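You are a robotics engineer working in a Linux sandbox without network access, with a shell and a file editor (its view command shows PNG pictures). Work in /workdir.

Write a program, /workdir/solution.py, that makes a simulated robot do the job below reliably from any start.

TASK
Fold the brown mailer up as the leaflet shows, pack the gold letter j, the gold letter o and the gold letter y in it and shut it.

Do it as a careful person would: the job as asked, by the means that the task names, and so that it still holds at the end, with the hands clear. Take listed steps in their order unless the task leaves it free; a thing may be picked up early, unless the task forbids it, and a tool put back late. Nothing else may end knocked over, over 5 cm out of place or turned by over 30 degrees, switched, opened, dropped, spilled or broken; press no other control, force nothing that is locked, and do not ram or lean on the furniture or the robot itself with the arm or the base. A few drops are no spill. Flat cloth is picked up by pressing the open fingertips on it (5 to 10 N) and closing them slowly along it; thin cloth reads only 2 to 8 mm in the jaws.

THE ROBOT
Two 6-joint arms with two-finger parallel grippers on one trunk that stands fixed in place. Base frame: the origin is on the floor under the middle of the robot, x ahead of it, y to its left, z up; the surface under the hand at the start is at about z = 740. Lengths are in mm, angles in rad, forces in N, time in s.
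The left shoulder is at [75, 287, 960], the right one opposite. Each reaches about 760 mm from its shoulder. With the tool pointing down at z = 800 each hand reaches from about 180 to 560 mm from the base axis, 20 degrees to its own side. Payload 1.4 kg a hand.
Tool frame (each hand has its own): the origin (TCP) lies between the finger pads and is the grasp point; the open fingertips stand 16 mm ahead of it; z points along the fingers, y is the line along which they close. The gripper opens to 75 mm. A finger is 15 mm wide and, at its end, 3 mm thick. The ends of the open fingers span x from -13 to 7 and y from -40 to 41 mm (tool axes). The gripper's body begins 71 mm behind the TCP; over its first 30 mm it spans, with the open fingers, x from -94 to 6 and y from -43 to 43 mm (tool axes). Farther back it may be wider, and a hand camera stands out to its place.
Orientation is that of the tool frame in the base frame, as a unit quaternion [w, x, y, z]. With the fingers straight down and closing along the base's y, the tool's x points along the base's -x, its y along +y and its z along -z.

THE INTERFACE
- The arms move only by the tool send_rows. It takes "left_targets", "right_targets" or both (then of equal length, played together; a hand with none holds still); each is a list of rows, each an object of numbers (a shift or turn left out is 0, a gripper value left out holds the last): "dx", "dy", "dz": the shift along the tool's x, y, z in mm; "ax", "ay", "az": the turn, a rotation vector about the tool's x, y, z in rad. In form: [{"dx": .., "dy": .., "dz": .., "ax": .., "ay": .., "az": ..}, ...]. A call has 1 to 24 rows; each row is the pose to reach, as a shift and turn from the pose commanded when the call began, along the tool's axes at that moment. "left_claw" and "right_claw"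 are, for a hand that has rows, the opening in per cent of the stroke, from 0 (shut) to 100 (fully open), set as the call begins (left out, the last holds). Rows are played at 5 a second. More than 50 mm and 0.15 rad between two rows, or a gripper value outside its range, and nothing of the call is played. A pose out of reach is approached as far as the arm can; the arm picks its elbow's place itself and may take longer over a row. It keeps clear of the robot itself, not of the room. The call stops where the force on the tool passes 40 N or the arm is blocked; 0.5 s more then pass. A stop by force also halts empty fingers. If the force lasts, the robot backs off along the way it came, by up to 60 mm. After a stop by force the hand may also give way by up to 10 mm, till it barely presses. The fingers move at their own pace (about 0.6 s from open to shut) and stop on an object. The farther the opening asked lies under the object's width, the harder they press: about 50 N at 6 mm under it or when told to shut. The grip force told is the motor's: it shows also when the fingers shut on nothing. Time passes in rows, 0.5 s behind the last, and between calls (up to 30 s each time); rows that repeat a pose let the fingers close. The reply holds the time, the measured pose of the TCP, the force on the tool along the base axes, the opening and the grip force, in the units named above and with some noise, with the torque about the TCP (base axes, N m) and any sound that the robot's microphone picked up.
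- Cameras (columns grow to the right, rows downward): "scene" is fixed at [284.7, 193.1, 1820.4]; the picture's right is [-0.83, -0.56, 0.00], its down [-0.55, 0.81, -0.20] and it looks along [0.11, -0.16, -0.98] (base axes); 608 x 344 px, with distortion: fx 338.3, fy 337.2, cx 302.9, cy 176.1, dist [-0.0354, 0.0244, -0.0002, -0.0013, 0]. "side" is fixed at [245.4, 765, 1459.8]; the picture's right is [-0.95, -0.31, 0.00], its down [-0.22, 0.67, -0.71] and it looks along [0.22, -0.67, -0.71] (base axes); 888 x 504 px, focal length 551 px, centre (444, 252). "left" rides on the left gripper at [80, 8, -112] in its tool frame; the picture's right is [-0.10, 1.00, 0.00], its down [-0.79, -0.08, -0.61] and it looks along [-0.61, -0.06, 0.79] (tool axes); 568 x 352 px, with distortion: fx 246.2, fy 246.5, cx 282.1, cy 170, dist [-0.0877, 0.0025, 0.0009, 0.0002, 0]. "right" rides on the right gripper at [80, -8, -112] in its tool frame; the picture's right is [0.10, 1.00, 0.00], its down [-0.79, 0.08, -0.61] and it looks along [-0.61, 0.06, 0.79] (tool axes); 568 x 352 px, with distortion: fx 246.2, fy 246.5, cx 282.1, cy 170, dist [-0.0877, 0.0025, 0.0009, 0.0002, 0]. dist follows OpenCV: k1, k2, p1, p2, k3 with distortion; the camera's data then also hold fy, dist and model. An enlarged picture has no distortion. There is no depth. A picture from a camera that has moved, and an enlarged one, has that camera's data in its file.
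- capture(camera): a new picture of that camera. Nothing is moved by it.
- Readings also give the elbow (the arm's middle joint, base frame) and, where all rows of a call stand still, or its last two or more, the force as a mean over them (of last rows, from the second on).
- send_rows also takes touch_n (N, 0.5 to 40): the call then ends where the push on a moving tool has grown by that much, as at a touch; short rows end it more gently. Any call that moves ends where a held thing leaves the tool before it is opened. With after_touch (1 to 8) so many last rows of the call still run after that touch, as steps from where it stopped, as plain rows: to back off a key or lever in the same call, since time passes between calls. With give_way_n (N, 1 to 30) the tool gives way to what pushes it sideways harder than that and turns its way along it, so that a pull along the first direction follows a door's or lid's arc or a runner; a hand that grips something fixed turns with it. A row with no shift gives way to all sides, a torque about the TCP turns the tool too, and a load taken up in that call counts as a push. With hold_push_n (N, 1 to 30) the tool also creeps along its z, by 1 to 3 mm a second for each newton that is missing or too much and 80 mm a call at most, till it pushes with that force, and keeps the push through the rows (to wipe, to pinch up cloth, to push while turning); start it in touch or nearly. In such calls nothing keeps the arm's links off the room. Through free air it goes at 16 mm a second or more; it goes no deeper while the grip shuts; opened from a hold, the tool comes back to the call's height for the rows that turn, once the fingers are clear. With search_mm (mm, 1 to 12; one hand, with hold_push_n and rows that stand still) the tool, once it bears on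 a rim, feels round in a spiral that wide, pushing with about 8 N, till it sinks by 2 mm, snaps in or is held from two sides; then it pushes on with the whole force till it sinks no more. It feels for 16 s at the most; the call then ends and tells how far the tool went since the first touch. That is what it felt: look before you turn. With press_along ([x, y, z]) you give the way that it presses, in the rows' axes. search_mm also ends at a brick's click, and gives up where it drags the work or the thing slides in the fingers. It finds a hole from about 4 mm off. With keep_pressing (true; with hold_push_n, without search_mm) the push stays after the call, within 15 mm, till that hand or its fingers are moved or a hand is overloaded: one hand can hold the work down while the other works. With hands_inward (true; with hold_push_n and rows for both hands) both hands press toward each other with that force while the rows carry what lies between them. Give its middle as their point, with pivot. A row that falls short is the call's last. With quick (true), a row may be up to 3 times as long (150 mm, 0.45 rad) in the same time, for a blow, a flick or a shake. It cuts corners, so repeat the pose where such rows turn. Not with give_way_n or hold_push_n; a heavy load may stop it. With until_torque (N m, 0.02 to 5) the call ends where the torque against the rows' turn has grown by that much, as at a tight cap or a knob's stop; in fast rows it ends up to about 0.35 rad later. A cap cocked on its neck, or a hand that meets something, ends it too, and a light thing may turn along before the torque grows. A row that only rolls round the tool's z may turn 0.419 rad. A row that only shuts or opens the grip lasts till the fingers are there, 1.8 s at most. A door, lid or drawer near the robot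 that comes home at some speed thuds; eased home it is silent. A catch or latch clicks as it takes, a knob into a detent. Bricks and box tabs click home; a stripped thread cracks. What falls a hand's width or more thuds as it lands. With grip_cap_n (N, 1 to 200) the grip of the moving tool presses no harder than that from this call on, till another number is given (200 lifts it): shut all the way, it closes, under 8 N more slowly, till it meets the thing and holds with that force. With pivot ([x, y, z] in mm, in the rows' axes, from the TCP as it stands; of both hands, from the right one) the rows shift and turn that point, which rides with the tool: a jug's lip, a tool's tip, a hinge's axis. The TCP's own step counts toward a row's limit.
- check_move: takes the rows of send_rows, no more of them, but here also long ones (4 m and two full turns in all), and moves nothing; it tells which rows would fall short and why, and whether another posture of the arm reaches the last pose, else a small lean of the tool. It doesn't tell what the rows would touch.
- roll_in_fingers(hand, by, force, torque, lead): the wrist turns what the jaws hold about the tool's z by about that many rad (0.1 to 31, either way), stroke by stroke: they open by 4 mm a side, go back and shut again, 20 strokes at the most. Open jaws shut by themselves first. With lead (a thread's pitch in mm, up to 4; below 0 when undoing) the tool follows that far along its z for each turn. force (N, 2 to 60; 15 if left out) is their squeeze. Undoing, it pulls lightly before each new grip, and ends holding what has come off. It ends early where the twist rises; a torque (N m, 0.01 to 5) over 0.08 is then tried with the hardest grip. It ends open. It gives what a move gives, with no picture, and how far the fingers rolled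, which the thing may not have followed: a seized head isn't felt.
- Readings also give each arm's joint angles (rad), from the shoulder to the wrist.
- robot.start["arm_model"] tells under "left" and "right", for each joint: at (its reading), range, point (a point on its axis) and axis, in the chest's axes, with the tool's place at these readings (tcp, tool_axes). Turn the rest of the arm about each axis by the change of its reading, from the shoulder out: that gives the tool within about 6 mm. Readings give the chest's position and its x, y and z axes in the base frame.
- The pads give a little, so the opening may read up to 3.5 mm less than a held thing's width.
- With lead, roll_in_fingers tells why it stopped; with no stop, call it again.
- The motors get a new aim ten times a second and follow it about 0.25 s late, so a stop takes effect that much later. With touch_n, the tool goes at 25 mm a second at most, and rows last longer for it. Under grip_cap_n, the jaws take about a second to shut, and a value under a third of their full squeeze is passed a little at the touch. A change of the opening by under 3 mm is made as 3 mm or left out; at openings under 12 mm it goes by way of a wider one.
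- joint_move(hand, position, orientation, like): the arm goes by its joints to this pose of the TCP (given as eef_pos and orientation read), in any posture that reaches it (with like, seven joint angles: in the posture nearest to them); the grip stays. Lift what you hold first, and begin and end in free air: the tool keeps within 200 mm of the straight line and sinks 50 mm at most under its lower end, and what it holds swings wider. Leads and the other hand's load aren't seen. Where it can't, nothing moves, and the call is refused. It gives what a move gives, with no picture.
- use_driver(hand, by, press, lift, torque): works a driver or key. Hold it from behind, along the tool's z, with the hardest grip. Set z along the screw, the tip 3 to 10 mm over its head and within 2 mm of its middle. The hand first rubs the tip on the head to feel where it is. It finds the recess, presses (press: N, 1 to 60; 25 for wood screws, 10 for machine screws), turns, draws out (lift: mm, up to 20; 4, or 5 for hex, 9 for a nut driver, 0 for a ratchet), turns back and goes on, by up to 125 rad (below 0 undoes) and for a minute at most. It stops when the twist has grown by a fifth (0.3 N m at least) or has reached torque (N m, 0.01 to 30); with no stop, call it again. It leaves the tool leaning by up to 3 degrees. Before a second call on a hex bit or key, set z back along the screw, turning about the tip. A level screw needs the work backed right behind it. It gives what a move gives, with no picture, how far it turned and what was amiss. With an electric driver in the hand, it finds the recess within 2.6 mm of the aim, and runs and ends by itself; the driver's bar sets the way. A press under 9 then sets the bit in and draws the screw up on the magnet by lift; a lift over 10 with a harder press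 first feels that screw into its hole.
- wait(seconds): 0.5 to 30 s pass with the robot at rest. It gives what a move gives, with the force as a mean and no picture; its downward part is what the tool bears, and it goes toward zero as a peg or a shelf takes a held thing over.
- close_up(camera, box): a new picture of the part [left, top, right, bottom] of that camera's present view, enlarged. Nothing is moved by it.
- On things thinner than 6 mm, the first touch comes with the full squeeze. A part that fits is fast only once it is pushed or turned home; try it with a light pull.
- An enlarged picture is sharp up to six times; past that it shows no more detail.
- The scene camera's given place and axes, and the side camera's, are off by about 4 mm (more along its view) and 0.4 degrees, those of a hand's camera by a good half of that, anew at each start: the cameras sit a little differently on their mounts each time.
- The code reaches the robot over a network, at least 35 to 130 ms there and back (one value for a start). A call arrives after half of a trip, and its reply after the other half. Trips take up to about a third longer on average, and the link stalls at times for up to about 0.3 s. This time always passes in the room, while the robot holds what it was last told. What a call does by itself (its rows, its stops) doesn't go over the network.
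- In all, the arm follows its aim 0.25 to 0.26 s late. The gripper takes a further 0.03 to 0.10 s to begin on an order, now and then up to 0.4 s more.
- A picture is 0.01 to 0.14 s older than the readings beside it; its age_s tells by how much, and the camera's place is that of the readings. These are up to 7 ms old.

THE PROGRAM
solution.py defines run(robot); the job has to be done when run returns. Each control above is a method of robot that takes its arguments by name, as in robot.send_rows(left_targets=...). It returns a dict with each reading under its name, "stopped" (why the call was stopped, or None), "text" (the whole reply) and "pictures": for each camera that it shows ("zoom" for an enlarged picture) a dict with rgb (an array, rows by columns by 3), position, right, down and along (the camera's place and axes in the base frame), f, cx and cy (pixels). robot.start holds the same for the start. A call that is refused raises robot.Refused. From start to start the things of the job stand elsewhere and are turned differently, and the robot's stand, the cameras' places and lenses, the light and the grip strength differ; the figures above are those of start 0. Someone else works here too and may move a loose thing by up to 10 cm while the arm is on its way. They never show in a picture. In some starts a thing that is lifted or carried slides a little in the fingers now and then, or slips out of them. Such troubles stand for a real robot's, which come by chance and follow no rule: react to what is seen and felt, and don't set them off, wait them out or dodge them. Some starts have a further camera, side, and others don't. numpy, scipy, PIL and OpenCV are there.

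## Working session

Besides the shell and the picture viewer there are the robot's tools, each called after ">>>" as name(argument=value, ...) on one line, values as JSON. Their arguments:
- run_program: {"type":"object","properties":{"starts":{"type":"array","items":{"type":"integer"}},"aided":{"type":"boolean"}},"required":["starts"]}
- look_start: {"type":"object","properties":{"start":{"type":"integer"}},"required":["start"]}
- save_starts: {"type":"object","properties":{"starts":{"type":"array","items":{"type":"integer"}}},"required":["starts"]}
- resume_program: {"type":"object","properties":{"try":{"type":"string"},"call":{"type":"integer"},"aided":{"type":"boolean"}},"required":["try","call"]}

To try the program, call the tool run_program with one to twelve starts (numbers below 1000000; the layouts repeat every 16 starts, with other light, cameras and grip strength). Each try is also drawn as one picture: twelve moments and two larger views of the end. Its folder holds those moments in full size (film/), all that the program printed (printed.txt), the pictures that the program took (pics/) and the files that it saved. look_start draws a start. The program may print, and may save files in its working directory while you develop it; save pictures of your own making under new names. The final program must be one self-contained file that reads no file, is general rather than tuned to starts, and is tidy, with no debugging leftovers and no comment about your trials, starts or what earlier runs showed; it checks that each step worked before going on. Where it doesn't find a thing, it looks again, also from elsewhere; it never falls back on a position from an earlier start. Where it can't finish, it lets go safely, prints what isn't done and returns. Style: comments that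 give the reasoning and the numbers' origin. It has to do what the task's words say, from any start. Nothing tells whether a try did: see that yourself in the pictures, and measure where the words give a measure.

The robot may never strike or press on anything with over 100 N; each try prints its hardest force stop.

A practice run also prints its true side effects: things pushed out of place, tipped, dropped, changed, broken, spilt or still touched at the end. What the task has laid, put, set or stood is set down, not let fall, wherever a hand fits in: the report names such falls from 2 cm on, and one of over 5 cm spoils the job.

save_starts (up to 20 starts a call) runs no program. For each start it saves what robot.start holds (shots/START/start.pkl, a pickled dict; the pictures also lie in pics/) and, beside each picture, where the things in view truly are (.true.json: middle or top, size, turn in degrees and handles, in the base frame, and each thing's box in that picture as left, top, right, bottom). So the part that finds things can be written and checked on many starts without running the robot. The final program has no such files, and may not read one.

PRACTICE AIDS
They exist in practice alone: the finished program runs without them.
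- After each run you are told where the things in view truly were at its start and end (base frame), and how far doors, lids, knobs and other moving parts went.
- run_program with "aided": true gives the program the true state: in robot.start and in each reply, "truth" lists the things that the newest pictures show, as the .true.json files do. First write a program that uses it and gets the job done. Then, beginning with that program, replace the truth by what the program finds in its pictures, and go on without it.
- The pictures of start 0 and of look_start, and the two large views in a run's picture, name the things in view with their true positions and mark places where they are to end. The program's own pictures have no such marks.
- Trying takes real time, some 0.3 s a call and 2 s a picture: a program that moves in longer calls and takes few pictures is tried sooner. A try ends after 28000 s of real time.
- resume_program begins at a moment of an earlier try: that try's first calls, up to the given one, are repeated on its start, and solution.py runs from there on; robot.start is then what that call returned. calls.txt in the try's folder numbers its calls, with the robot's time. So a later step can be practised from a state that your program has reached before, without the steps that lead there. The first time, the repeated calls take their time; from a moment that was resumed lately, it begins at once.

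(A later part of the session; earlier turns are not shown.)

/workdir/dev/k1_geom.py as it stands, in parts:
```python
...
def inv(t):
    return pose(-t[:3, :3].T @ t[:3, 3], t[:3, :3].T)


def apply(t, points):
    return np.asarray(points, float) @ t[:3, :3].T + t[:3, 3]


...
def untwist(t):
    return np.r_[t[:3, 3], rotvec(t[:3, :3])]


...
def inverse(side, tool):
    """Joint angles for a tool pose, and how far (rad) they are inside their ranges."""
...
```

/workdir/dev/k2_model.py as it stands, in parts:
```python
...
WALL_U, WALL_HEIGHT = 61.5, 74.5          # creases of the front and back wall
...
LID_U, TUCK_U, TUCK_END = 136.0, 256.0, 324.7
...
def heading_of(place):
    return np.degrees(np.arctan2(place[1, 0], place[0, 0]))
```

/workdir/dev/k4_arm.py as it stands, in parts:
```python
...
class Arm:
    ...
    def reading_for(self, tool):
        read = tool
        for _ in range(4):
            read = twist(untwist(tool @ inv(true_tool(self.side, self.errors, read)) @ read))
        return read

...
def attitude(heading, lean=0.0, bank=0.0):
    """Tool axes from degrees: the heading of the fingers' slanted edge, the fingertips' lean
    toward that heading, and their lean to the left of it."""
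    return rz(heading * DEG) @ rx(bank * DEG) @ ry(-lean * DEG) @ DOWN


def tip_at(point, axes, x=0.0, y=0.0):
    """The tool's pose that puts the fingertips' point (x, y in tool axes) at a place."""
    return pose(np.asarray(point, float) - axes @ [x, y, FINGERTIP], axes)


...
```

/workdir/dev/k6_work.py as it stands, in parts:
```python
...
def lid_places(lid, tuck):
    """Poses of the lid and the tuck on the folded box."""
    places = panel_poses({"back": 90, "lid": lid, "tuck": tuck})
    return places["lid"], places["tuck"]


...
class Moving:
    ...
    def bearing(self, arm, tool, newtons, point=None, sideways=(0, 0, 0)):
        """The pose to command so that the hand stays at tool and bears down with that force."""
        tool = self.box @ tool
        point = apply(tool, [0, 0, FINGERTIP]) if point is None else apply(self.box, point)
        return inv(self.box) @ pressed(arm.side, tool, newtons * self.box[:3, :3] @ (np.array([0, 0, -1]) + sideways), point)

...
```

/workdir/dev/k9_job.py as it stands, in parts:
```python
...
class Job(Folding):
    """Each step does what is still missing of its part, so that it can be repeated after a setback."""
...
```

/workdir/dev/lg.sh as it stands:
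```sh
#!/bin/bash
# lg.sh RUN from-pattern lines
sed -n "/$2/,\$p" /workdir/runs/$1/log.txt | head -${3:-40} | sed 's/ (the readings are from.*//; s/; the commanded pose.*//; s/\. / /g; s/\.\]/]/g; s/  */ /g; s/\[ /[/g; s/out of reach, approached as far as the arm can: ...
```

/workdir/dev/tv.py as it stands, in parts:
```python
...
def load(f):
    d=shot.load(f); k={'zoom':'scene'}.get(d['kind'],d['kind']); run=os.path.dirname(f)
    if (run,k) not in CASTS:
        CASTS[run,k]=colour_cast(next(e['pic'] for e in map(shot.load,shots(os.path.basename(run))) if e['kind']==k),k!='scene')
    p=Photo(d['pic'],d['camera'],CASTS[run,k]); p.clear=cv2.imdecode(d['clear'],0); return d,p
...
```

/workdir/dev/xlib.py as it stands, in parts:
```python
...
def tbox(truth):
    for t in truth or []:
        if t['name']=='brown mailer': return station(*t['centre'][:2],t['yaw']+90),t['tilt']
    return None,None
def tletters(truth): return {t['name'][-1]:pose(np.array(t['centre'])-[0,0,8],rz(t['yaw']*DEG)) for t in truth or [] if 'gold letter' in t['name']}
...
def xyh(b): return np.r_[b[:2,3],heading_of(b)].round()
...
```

```bash
cd /workdir/dev; for s in 149 151 152 155 156 157 159 160 164 166 170 174; do echo == $s $(grep -E "lid held|^[0-9]+ tuck|^[0-9]+ free" /workdir/runs/058_start$s/log.txt | tail -2 | sed 's/\. / /g; s/\.\]/]/g; s/  */ /g; s/\[ /[/g' | cut -c1-100 | tr '\n' '|'); done; sed -n 543,549p /workdir/runs/058_start149/calls.txt | cut -c1-200; ./lg.sh 058_start159 "kept fold_tuck" 26 130; grep -E "plan|down|seen" /workdir/runs/058_start160/log.txt | tail -9 | cut -c1-150; ls /workdir/runs/058_start149 /workdir/runs/058_start149/film | tr '\n' ' ' | cut -c1-1500
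```

```text
== 149 542 lid held r [61 -53 183] F [1 1 1] w 2.5 box[397 144 -1] t0 Tk=-0 Lid=-0|560 lid held r [63 -53 182] F [-0 -0 0] w 0.0 box[427 174 5] t0 Tk=43 Lid=1|
== 151 521 lid held r [61 -54 182] F [2 1 1] w 2.4 box[401 143 0] t0 Tk=-0 Lid=-0|526 tuck r [28 -57 193] F [-1 -1 7] w 2.0 box[398 141 2] t4 Tk=95 Lid=7|
== 152 583 lid held r [62 -52 181] F [-1 -0 0] w 2.5 box[397 144 -1] t0 Tk=0 Lid=-0|588 tuck r [27 -57 192] F [-1 -1 6] w 2.2 box[394 142 1] t5 Tk=96 Lid=7|
== 155 513 lid held r [61 -54 180] F [0 -1 0] w 2.4 box[396 146 -4] t0 Tk=0 Lid=0|518 tuck r [29 -57 191] F [-2 -0 7] w 2.4 box[394 144 -3] t5 Tk=96 Lid=7|
== 156 506 lid held r [61 -54 181] F [0 1 0] w 2.5 box[393 139 -0] t0 Tk=-0 Lid=0|511 tuck r [27 -56 192] F [-1 -1 7] w 2.2 box[390 136 2] t4 Tk=94 Lid=7|
== 157 590 lid held r [62 -53 182] F [-0 1 0] w 2.3 box[398 140 -2] t0 Tk=0 Lid=0|595 tuck r [30 -57 191] F [-1 0 7] w 2.0 box[395 139 -0] t6 Tk=96 Lid=7|
== 159 566 lid held r [62 -54 180] F [0 1 0] w 2.4 box[388 144 -2] t0 Tk=0 Lid=-0|571 tuck r [29 -56 193] F [-0 -2 9] w 2.2 box[385 143 -1] t5 Tk=97 Lid=7|
== 160 519 lid held r [63 -53 183] F [-0 0 0] w 2.3 box[396 141 -1] t0 Tk=0 Lid=-0|524 tuck r [29 -59 189] F [-1 -1 5] w 2.1 box[392 138 1] t4 Tk=96 Lid=6|
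== 164 511 lid held r [62 -53 182] F [0 -1 0] w 2.3 box[387 148 0] t0 Tk=0 Lid=-0|516 tuck r [27 -58 192] F [-1 -1 6] w 2.3 box[384 146 2] t4 Tk=95 Lid=7|
== 166 523 lid held r [61 -53 181] F [-2 0 0] w 2.6 box[398 146 1] t0 Tk=-0 Lid=-0|528 tuck r [28 -57 190] F [-2 -2 7] w 2.2 box[397 145 2] t4 Tk=96 Lid=7|
== 170 541 lid held r [62 -53 182] F [-1 -1 0] w 2.4 box[407 144 -1] t0 Tk=0 Lid=-0|546 tuck r [27 -56 192] F [-1 -1 7] w 2.0 box[404 141 1] t3 Tk=94 Lid=7|
== 174 567 lid held r [62 -52 181] F [-0 -1 0] w 2.4 box[393 147 -1] t0 Tk=0 Lid=-0|572 tuck r [26 -57 194] F [-2 -1 8] w 2.2 box[391 144 1] t4 Tk=95 Lid=7|
543 995.4 s send_rows
544 996.7 s send_rows
545 998.5 s send_rows
546 1004.4 s send_rows
547 1008.0 s send_rows
548 1008.8 s send_rows
549 1010.0 s send_rows
577 == kept fold_tuck t=1084 box[386 145 -2] t0 Lt=87 Lfe=90 Lw=94 Lo=90 Li=92
583 follow [-1 -1 1] l [47 -7 224] F [1 -1 1] w 56.0 box[386 145 -2] t0 Tk=56 Lid=5
584 follow [-1 -1 1] l [29 -6 206] F [0 0 2] w 56.0 box[386 145 -2] t0 Tk=72 Lid=10
585 follow [-2 -2 1] l [25 -5 189] F [-1 -1 3] w 56.0 box[386 145 -2] t0 Tk=89 Lid=13
586 follow [-1 -3 -1] l [26 -5 178] F [-3 0 3] w 56.0 box[386 145 -2] t0 Tk=102 Lid=14
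587 follow [-1 -2 0] l [29 -8 166] F [-4 1 2] w 56.0 box[386 145 -2] t0 Tk=115 Lid=9
588 follow [-5 -1 0] l [29 -8 165] F [-5 2 2] w 42.0 box[385 145 -2] t0 Tk=123 Lid=7
589 follow [-8 -0 0] l [12 -7 156] F [4 -1 3] w 42.0 box[385 145 -2] t0 Tk=123 Lid=18
590 follow [-9 1 0] l [-7 -8 143] F [2 -0 3] w 42.0 box[384 145 -2] t0 Tk=123 Lid=32
591 follow [-5 -0 1] l [-27 -6 126] F [-0 -1 5] w 42.0 box[379 146 -2] t0 Tk=120 Lid=46
592 follow [2 -1 4] l [-36 -6 109] F [2 -1 2] w 42.0 box[380 146 -2] t0 Tk=117 Lid=59
593 follow [5 -2 6] l [-36 -5 101] F [-0 1 3] w 42.0 box[383 147 -2] t0 Tk=117 Lid=65
594 follow [7 -3 7] l [-36 -5 95] F [-0 -0 2] w 42.0 box[384 147 -2] t0 Tk=116 Lid=68
595 follow [9 -4 10] l [-35 -5 94] F [-1 1 2] w 42.0 box[386 147 -2] t0 Tk=115 Lid=70
596 follow [13 -5 10] l [-45 -5 100] F [2 -1 1] w 49.2 box[384 147 -2] t0 Tk=104 Lid=69
597 follow [12 -6 7] l [-51 -5 108] F [1 -0 2] w 70.2 box[384 147 -2] t0 Tk=105 Lid=66
598 follow [12 -7 7] l [-56 -5 97] F [-1 -0 3] w 70.2 box[384 147 -2] t0 Tk=100 Lid=77
599 follow [12 -7 4] l [-57 -6 88] F [0 -1 3] w 70.0 box[384 147 -2] t0 Tk=96 Lid=84
600 follow [11 -7 6] l [-58 -6 77] F [1 -0 8] w 70.0 box[384 147 -2] t0 Tk=88 Lid=91
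602 off l [-60 -5 159] F [-1 1 -1] w 70.2 box[384 147 -2] t0 Lid=91 Tk=88
604 look moved [-2.4 3.6 -0.4] err [0.3 1.3 -0.4] share 1.00 268
604 survey [385 148 -3] Lid=66/nan Tk=98/nan
611 angles [90] [90] 0.96 213 l [-230 380 243] F [1 -0 -1] w 75.0 
611 == kept close_lid t=1145 box[384 147 -2] t0 Lt=87 Lfe=90 Lo=90 Li=92 Lw=89 Lbe=90
611 DONE
393 plan j 0.9 slot 52 w15 lean 33 r [-199. -688.  245.] F [ 0. -0. -0.] w 26.5 
397 seen b 0.94 [ 435. -305. -150.] e[-3. -1. -2.] 
409 down j r [19. 35. 10.] F [-1. -0.  1.] w 9.6 
411 plan o 1.1 slot 0 w45 lean 25 r [ 18.  34. 104.] F [-2. -5. -1.] w 25.5 
415 seen b 0.87 [ 391. -231.   32.] e[ -1.  -2. 181.] 
427 down o r [-7. -5.  9.] F [-0. -0.  1.] w 27.8 
429 plan y 2.8 slot -52 w15 lean 25 r [ -7.  -4. 108.] F [-1. -3. -0.] w 54.9 
433 seen b 0.95 [ 342. -156. -150.] e[-4. -2. -1.] 
446 down y r [  5. -46.  13.] F [ 0. -0.  1.] w 7.8 
/workdir/runs/058_start149: build_left_wall_367.pkl build_right_wall_417.pkl cal_54.pkl calls.txt crease_flaps_261.pkl film film.png fold_wings_537.pkl log.txt pack_letters_483.pkl pics printed.txt roll-1_385.pkl roll1_348.pkl shot003.pkl shot004.pkl shot006.pkl shot009.pkl shot012.pkl shot015.pkl shot018.pkl shot021.pkl shot024.pkl shot027.pkl shot029.pkl shot031.pkl shot034.pkl shot037.pkl shot040.pkl shot043.pkl shot046.pkl shot049.pkl shot052.pkl shot054.pkl shot056.pkl shot059.pkl shot074.pkl shot082.pkl shot085.pkl shot091.pkl shot094.pkl shot107.pkl shot120.pkl shot135.pkl shot148.pkl shot166.pkl shot170.pkl shot178.pkl shot182.pkl shot188.pkl shot196.pkl shot199.pkl shot211.pkl shot216.pkl shot224.pkl shot227.pkl shot233.pkl shot238.pkl shot241.pkl shot250.pkl shot254.pkl shot261.pkl shot264.pkl shot270.pkl shot273.pkl shot277.pkl shot283.pkl shot287.pkl shot293.pkl shot297.pkl shot303.pkl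 shot307.pkl shot317.pkl shot321.pkl shot327.pkl shot331.pkl shot338.pkl shot340.pkl shot367.pkl shot370.pkl shot373.pkl shot376.pkl shot398.pkl shot406.pkl shot417.pkl shot418.pkl shot419.pkl shot420.pkl shot421.pkl shot425.pkl shot433.pkl shot443.pkl shot451.pkl shot460.pkl shot468.pkl shot476.pkl shot480.pkl shot482.pkl shot485.pkl shot490.pkl shot509.pkl shot515.pkl shot532.pkl shot536.pkl shot540.pkl shot555.pkl shot558.pkl shot567.pkl shot570.pkl shot581.pkl shot583.pkl shot593.pkl solution.py stand_ears_224.pkl stand_first_ear_82.pkl  /workdir/runs/058_start149/film: 00_0s.png
```

```bash
cd /workdir/dev; cat > t13.py <<'EOF'
from xlib import *
import glob
for run in sys.argv[1:]:
    print(run); last=None
    for f in sorted(glob.glob('/workdir/runs/%s/shot*.pkl'%run)):
        s=pickle.load(open(f,'rb'))
        if s['stage'] not in('pack_letters','fold_wings','fold_tuck','close_lid'): continue
        b=tbox(s['truth'])[0]
        if b is None: continue
        L={n:(*apply(inv(b),p[:3,3]).round().astype(int).tolist(),round(heading_of(p))) for n,p in tletters(s['truth']).items()}
        L={n:v for n,v in L.items() if abs(v[1])<100}
        if L!=last and L: print(' ',s['call'],s['stage'],L); last=L
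EOF
python3 t13.py 058_start160 058_start159 058_start151; python3 - <<'EOF'
from PIL import Image
import glob
print(sorted(glob.glob('/workdir/runs/058_start149/film/*')))
EOF
cat tv.py | head -30
```

```text
058_start160
  405 pack_letters {'j': (4, 54, 111, -90)}
  415 pack_letters {'j': (4, 54, 3, -91)}
  423 pack_letters {'j': (4, 54, 3, -91), 'o': (-8, -2, 110, -92)}
  433 pack_letters {'j': (4, 67, 3, -92), 'o': (-8, 1, 3, -92)}
  442 pack_letters {'j': (4, 67, 3, -92), 'o': (-8, 1, 3, -92), 'y': (-16, -43, 110, 89)}
  450 pack_letters {'j': (4, 67, 3, -92), 'o': (-8, 1, 3, -92), 'y': (-15, -43, 3, 91)}
  465 fold_wings {'j': (5, 67, 3, -92), 'o': (-8, 1, 3, -91), 'y': (-15, -43, 3, 91)}
  485 fold_wings {'j': (6, 67, 3, -92), 'o': (-8, 1, 3, -91), 'y': (-15, -43, 3, 92)}
  491 fold_wings {'j': (5, 67, 3, -92), 'o': (-9, 1, 3, -91), 'y': (-16, -43, 3, 92)}
  509 fold_wings {'j': (5, 67, 3, -93), 'o': (-9, 1, 3, -92), 'y': (-15, -42, 3, 91)}
  530 fold_tuck {'j': (6, 67, 3, -92), 'o': (-8, 1, 3, -91), 'y': (-15, -42, 3, 91)}
  556 close_lid {'j': (7, 67, 3, -91), 'o': (-8, 0, 3, -91), 'y': (-14, -45, 3, 91)}
  574 close_lid {'j': (8, 67, 3, -91), 'o': (-7, 0, 3, -92), 'y': (-14, -45, 3, 91)}
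  591 close_lid {'j': (8, 66, 3, -91), 'o': (-8, 0, 3, -92), 'y': (-14, -45, 3, 91)}
  608 close_lid {'j': (8, 66, 3, -91), 'o': (-8, 0, 3, -92), 'y': (-15, -45, 3, 91)}
058_start159
  452 pack_letters {'j': (-19, -46, 106, -1)}
  463 pack_letters {'j': (-13, -47, 3, -1)}
  471 pack_letters {'j': (-13, -47, 3, -1), 'o': (-16, 42, 114, -107)}
  480 pack_letters {'j': (-13, -47, 3, -2), 'o': (-22, 51, 3, -105)}
  488 pack_letters {'j': (-13, -47, 3, -2), 'o': (-22, 51, 3, -105), 'y': (14, 4, 111, -92)}
  496 pack_letters {'j': (-13, -47, 3, -2), 'o': (-21, 52, 3, -105), 'y': (14, 4, 3, -93)}
  509 fold_wings {'j': (-13, -47, 3, -2), 'o': (-22, 52, 3, -105), 'y': (14, 4, 3, -93)}
  529 fold_wings {'j': (-14, -47, 3, -1), 'o': (-21, 52, 3, -105), 'y': (14, 4, 3, -93)}
  535 fold_wings {'j': (-13, -48, 3, -1), 'o': (-22, 51, 3, -105), 'y': (14, 3, 3, -93)}
  555 fold_wings {'j': (-14, -48, 3, -3), 'o': (-19, 53, 6, -108), 'y': (14, 4, 3, -94)}
  577 fold_tuck {'j': (-14, -48, 3, -3), 'o': (-17, 54, 3, -108), 'y': (14, 4, 3, -94)}
  604 close_lid {'j': (-15, -52, 3, -3), 'o': (-15, 78, 17, 180), 'y': (14, 4, 3, -95)}
058_start151
  412 pack_letters {'j': (13, 50, 114, -90)}
  422 pack_letters {'j': (14, 56, 3, -90)}
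  430 pack_letters {'j': (14, 56, 3, -90), 'o': (-3, -7, 108, 85)}
  439 pack_letters {'j': (13, 57, 3, -90), 'o': (-5, -2, 3, 85)}
  447 pack_letters {'j': (13, 57, 3, -90), 'o': (-5, -2, 3, 85), 'y': (-5, -48, 111, 90)}
  455 pack_letters {'j': (13, 57, 3, -90), 'o': (-5, -2, 3, 85), 'y': (-4, -51, 3, 93)}
  488 fold_wings {'j': (14, 57, 3, -90), 'o': (-5, -2, 3, 85), 'y': (-5, -50, 3, 93)}
  494 fold_wings {'j': (14, 57, 3, -90), 'o': (-5, -1, 3, 85), 'y': (-4, -50, 3, 93)}
  511 fold_wings {'j': (13, 57, 3, -91), 'o': (-5, -1, 3, 85), 'y': (-4, -50, 3, 93)}
  532 fold_tuck {'j': (13, 57, 3, -90), 'o': (-5, -2, 3, 85), 'y': (-4, -51, 3, 93)}
  558 close_lid {'j': (14, 58, 3, -91), 'o': (-4, -2, 3, 85), 'y': (-3, -51, 3, 93)}
['/workdir/runs/058_start149/film/00_0s.png', '/workdir/runs/058_start149/film/01_36s.png', '/workdir/runs/058_start149/film/02_89s.png', '/workdir/runs/058_start149/film/03_125s.png', '/workdir/runs/058_start149/film/04_178s.png', '/workdir/runs/058_start149/film/05_256s.png', '/workdir/runs/058_start149/film/06_395s.png', '/workdir/runs/058_start149/film/07_543s.png', '/workdir/runs/058_start149/film/08_669s.png', '/workdir/runs/058_start149/film/09_758s.png', '/workdir/runs/058_start149/film/10_934s.png', '/workdir/runs/058_start149/film/11_1090s.png']
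from xlib import *; import glob, shot
CASTS={}
def load(f):
    d=shot.load(f); k={'zoom':'scene'}.get(d['kind'],d['kind']); run=os.path.dirname(f)
    if (run,k) not in CASTS:
        CASTS[run,k]=colour_cast(next(e['pic'] for e in map(shot.load,shots(os.path.basename(run))) if e['kind']==k),k!='scene')
    p=Photo(d['pic'],d['camera'],CASTS[run,k]); p.clear=cv2.imdecode(d['clear'],0); return d,p
def draw(p,box,A):
    im=p.picture['rgb'].copy(); im[p.clear==0]=im[p.clear==0]//2+np.uint8([0,0,90])
    f,n,at,ac=rim_of(p,box,A); o=find_edges(p,at,ac,3)
    for a,k in zip(at,o): cv2.circle(im,tuple(np.round(a).astype(int).tolist()),1,(0,255,0) if abs(k)<1.5 else (255,0,0),-1)
    return im
def grid(ims,cols,k=1.,out='/workdir/pics/m.png'):
    h=max(m.shape[0] for t,m in ims); w=max(m.shape[1] for t,m in ims); M=np.zeros((h*((len(ims)-1)//cols+1),w*cols,3),np.uint8)
    for i,(t,m) in enumerate(ims):
        m=m.copy(); cv2.putText(m,str(t),(3,22),0,.8,(255,255,0),2); M[i//cols*h:i//cols*h+m.shape[0],i%cols*w:i%cols*w+m.shape[1]]=m
    cv2.imwrite(out,cv2.resize(M,None,fx=k,fy=k,interpolation=cv2.INTER_AREA)[...,::-1])
def shots(run,a=0,b=9999): return [f for f in sorted(glob.glob('/workdir/runs/%s/shot*.pkl'%run),key=lambda f:int(f.split('shot')[-1][:-4])) if a<=int(f.split('shot')[-1][:-4])<=b]
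if __name__=='__main__':
    L=[load(f) for f in shots(sys.argv[1],int(sys.argv[2]),int(sys.argv[3]))]
    grid([(d['call'],p.picture['rgb']) for d,p in L],int(sys.argv[4]),float(sys.argv[5]))
```

```bash
cd /workdir/dev; sed -n 1,200p k1_geom.py | grep -n -A32 "^def inverse" | head -60; grep -n "LIMITS\|RANGE" k1_geom.py | head -3; cat > t14.py <<'EOF'
from xlib import *
import glob
np.set_printoptions(precision=2)
for s in (149,151,170,164):
    d=pickle.load(open(glob.glob('/workdir/runs/058_start%d/fold_wings_*.pkl'%s)[0],'rb'))
    class R: start=d['start']
    W=Job(R); W.box=d['job']['box']; W.right.__dict__.update(d['arms']['right']); arm=W.right
    grip = tip_at([WALL_U, arm.side * 58, 233], attitude(-arm.side * 90, 70))
    def turned(lid, tuck, newtons):
        place = lid_places(lid, tuck)[1]
        return W.bearing(arm, place @ inv(lid_places(0, 0)[1]) @ grip, newtons, apply(place, [TUCK_U, 0, 0]))
    print(s,xyh(W.box),arm.errors[:6])
    for k in np.linspace(0,1,5):
        t=W.box@turned(-4*k,102*k,6); q,m=inverse(-1,arm.reading_for(t)); print('  ',k,q,'%.2f'%m,'lead',untwist(inv(turned(-4*k,102*k,0))@turned(-4*k,102*k,6)))
EOF
python3 t14.py
```

```text
134:def inverse(side, tool):
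135-    """Joint angles for a tool pose, and how far (rad) they are inside their ranges."""
136-    wrist = tool[:3, 3] - tool[:3, :3] @ WRIST_TO_TCP - arm_root(side)
137-    swing = np.arctan2(wrist[1], wrist[0])
138-    local = rz(-swing) @ tool[:3, :3]
139-    pitch = np.arctan2(local[0, 2], local[2, 2]) % (2 * np.pi)
140-    yaw = -np.arcsin(np.clip(local[1, 2], -1, 1))
141-    roll = np.arctan2(local[1, 0], local[1, 1])
142-    out = np.hypot(wrist[0], wrist[1]) - 20 - WRIST_LINK * np.sin(pitch)
143-    up = wrist[2] - WRIST_LINK * np.cos(pitch)
144-    span = np.hypot(out, up)
145-    bend = np.arccos(np.clip((span ** 2 - UPPER_ARM ** 2 - FOREARM ** 2) / (2 * UPPER_ARM * FOREARM), -1, 1))
146-    shoulder = np.arctan2(out, up) - np.arctan2(FOREARM * np.sin(bend), UPPER_ARM + FOREARM * np.cos(bend))
147-    elbow = bend + FOREARM_KINK
148-    q = np.array([swing, shoulder, elbow, pitch - shoulder - elbow, yaw, roll])
149-    stretch = (UPPER_ARM + FOREARM - span) / 150
150-    return q, min((q - JOINT_LOW).min(), (JOINT_HIGH - q).min(), stretch)
151-
152-
153-def read_joints(reply, hand, side):
154-    q = reply[hand + "_joint angles"]
155-    return np.array([-side * q[0], q[1], q[3], q[4], -side * (q[5] - np.pi / 2), -side * q[6]])
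149 [396. 145.  -1.] [ 0.01  0.02 -0.02 -0.08  0.02  0.02]
   0.0 [ 0.49  0.61  1.52  0.31 -0.93 -0.58] 0.60 lead [47.2  10.19  2.9  -0.    0.11  0.12]
   0.25 [ 0.55  0.45  1.88 -0.03 -0.79 -0.81] 0.75 lead [46.02 38.74 -1.46 -0.08  0.12  0.15]
   0.5 [ 0.62  0.41  2.17 -0.42 -0.65 -1.07] 0.88 lead [32.19 61.93 -7.56 -0.15  0.11  0.15]
   0.75 [ 0.66  0.55  2.33 -0.88 -0.57 -1.36] 0.66 lead [  9.25  71.84 -12.44  -0.2    0.05   0.14]
   1.0 [ 0.67  0.82  2.32 -1.31 -0.56 -1.67] 0.23 lead [-14.81  67.27 -13.78  -0.2   -0.02   0.14]
151 [400. 144.   0.] [ 0.01  0.01 -0.03 -0.03  0.01  0.01]
   0.0 [ 0.5   0.62  1.5   0.26 -0.93 -0.56] 0.61 lead [46.83  9.79  3.23 -0.    0.11  0.12]
   0.25 [ 0.57  0.45  1.87 -0.08 -0.78 -0.78] 0.75 lead [45.46 38.41 -0.97 -0.07  0.12  0.15]
   0.5 [ 0.64  0.41  2.16 -0.48 -0.65 -1.04] 0.89 lead [31.57 61.66 -7.02 -0.15  0.1   0.15]
   0.75 [ 0.68  0.54  2.33 -0.93 -0.56 -1.33] 0.61 lead [  8.7   71.62 -11.98  -0.19   0.05   0.15]
   1.0 [ 0.69  0.81  2.33 -1.36 -0.55 -1.65] 0.17 lead [-15.14  66.99 -13.48  -0.2   -0.02   0.15]
170 [402. 144.  -1.] [ 0.    0.01 -0.04  0.03 -0.02 -0.03]
   0.0 [ 0.54  0.58  1.55  0.16 -0.86 -0.47] 0.67 lead [47.3  10.06  3.07 -0.    0.11  0.12]
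   0.25 [ 0.61  0.42  1.9  -0.16 -0.71 -0.71] 0.83 lead [46.05 38.73 -1.26 -0.08  0.12  0.15]
   0.5 [ 0.68  0.39  2.18 -0.54 -0.57 -0.97] 0.87 lead [32.14 62.02 -7.36 -0.15  0.1   0.15]
   0.75 [ 0.73  0.52  2.34 -0.98 -0.47 -1.28] 0.55 lead [  9.14  72.02 -12.3   -0.2    0.05   0.15]
   1.0 [ 0.73  0.79  2.35 -1.41 -0.46 -1.6 ] 0.12 lead [-14.96  67.45 -13.75  -0.2   -0.02   0.14]
164 [386. 148.   0.] [-0.    0.01 -0.02 -0.05 -0.01  0.05]
   0.0 [ 0.52  0.61  1.51  0.27 -0.89 -0.59] 0.64 lead [46.92 10.24  2.75 -0.    0.11  0.12]
   0.25 [ 0.59  0.45  1.87 -0.06 -0.74 -0.82] 0.79 lead [45.8  38.64 -1.61 -0.08  0.12  0.15]
   0.5 [ 0.66  0.41  2.15 -0.45 -0.61 -1.08] 0.90 lead [32.06 61.71 -7.68 -0.15  0.11  0.15]
   0.75 [ 0.7   0.54  2.32 -0.9  -0.52 -1.38] 0.64 lead [  9.23  71.52 -12.5   -0.2    0.05   0.14]
   1.0 [ 0.71  0.81  2.32 -1.33 -0.51 -1.69] 0.21 lead [-14.69  66.9  -13.74  -0.2   -0.02   0.14]
```

```bash
cd /workdir/dev; ./lg.sh 058_start174 "kept build_left_wall" 12 190; ./lg.sh 058_start152 "kept build_right_wall" 12 150; ./lg.sh 058_start160 "plan o" 8 120; for s in 151 152 155 156 157 159 160 174; do grep -E "limit at 40" /workdir/runs/058_start$s/log.txt | sed 's/.*stopped in//; s/the force on.*\[/[/' | tr '\n' ' ' | cut -c1-250; echo; done; for s in 157 159; do grep -E "== kept" /workdir/runs/058_start$s/log.txt | awk '{printf "%s:%s ",$4,$1}'; echo; done
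```

```text
364 == kept build_left_wall t=659 box[385 197 23] t0 Lt=85 Lfe=90 Lo=90 Li=94 Lbe=90
369 wall held l [-17 95 23] F [-0 0 0] w 8.6 box[385 197 23] t0 
374 up r [-15 -151 58] F [-1 -7 5] w 5.8 box[378 182 23] t0 Ri=34 Rt=15 Ro=40
374 !! retreat Setback('the flap does not come up') ['build_right_wall', 'roll_in', 'roll_flap', 'expect'] box[378 182 23] t0 Lfe=90 Lo=90 Li=93 Ri=34 Rt=15 Lt=87 Lbe=90 Ro=40 Rfe=79 Rbe=80 
387 look moved [9.7 87.6 -4.8] err [-0.1 5 0.3] share 0.97 266
387 survey [358 255 17] Ro=29/nan Ri=20/nan
390 look moved [0.1 -4 -0.1] err [0 1.1 0.3] share 0.99 140
393 wall held l [-18 94 22] F [-1 -0 -0] w 8.6 box[360 250 17] t0 
398 up r [-18 -103 80] F [-3 -2 2] w 6.2 box[380 173 22] t0 Rt=6 Ri=20 Ro=88
399 r 21.6 phi -10 r [-22 -124 89] F [-0 -1 -1] w 44.0 Rt=7 Ri=20 Ro=83
400 r 26.4 phi 21 r [-23 -110 91] F [0 -1 1] w 44.0 Rt=7 Ri=20 Ro=90
401 r 31.2 phi 45 r [-24 -98 90] F [-2 -4 1] w 44.0 Rt=17 Ri=35 Ro=90
428 == kept build_right_wall t=796 box[384 145 -0] t0 Lt=85 Lfe=90 Lo=90 Li=94 Lbe=90
432 dark 1.00 l [-220 393 244] F [-0 -1 -0] w 25.7 
432 dark 0.95 l [-220 393 244] F [-0 -1 -0] w 25.7 
432 dark 0.98 l [-220 393 244] F [-0 -1 -0] w 25.7 
432 letters o 0.98 [486 -74 -88] e[0 -1 -181] j 0.98 [399 -78 92] e[1 -1 -1] y 0.97 [574 -70 92] e[1 0 -1] 
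432 plan j 1.4 slot -52 w15 lean 33 r [-208 -687 244] F [1 -0 0] w 25.7 
436 seen b 0.90 [397 -78 92] e[-1 -1 -1] 
441 grip j r [4 -207 12] F [-0 -0 0] w 0.0 
441 !! retreat Setback('the letter j is not in the fingers') ['pack_letters', 'pack', 'check_grip', 'expect'] box[384 145 -0] t0 Ro=90 Rfe=90 Ri=87 Rb
447 look moved [1.9 -0.5 0 ] err [2.1 -0.6 -0.4] share 0.93 238
447 survey [386 144 -1] 
451 look moved [-0.9 -1.7 0.7] err [1.1 -2.3 0.3] share 0.84 107
411 plan o 1.1 slot 0 w45 lean 25 r [18 34 104] F [-2 -5 -1] w 25.5 
411 travel tight {'room': 9, 'a': 21, 'b': 91, 'tried': 28}
415 seen b 0.87 [391 -231 32] e[-1 -2 181] 
420 grip o r [16 -377 10] F [1 -1 1] w 31.5 
423 look moved [-0.4 0.2 -0 ] err [-1.2 2.7 0.1] share 0.99 204
427 down o r [-7 -5 9] F [-0 -0 1] w 27.8 
429 plan y 2.8 slot -52 w15 lean 25 r [-7 -4 108] F [-1 -3 -0] w 54.9 
433 seen b 0.95 [342 -156 -150] e[-4 -2 -1] 
 row 2 (left hand): ['seat_tabs', 'press_rim', 'go']  row 2 (right hand): ['seat_tabs', 'press_rim', 'go'] 

 row 2 (left hand): ['seat_tabs', 'press_rim', 'go']  row 2 (right hand): ['seat_tabs', 'press_rim', 'go'] 

 row 2 (left hand): ['seat_tabs', 'press_rim', 'go'] 

 row 1 (right hand): ['seat_tabs', 'press_rim', 'go'] 

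 row 5 (left hand): ['seat_tabs', 'press_rim', 'go']  row 2 (left hand): ['seat_tabs', 'press_rim', 'go']  row 2 (right hand): ['seat_tabs', 'press_rim', 'go'] 

 row 2 (left hand): ['seat_tabs', 'press_rim', 'go']  row 2 (right hand): ['seat_tabs', 'press_rim', 'go'] 

 row 4 (left hand): ['seat_tabs', 'press_rim', 'go']  row 1 (left hand): ['seat_tabs', 'press_rim', 'go']  row 2 (right hand): ['seat_tabs', 'press_rim', 'go'] 

 row 5 (left hand): ['seat_tabs', 'press_rim', 'go'] 

cal:55 stand_first_ear:79 stand_ears:250 crease_flaps:287 roll1:383 build_left_wall:408 roll-1:424 build_right_wall:461 pack_letters:529 fold_wings:585 fold_tuck:601 close_lid:632 
cal:54 stand_first_ear:78 stand_ears:238 crease_flaps:266 roll1:353 build_left_wall:379 roll-1:397 build_right_wall:435 pack_letters:502 fold_wings:560 fold_tuck:577 close_lid:611 
```

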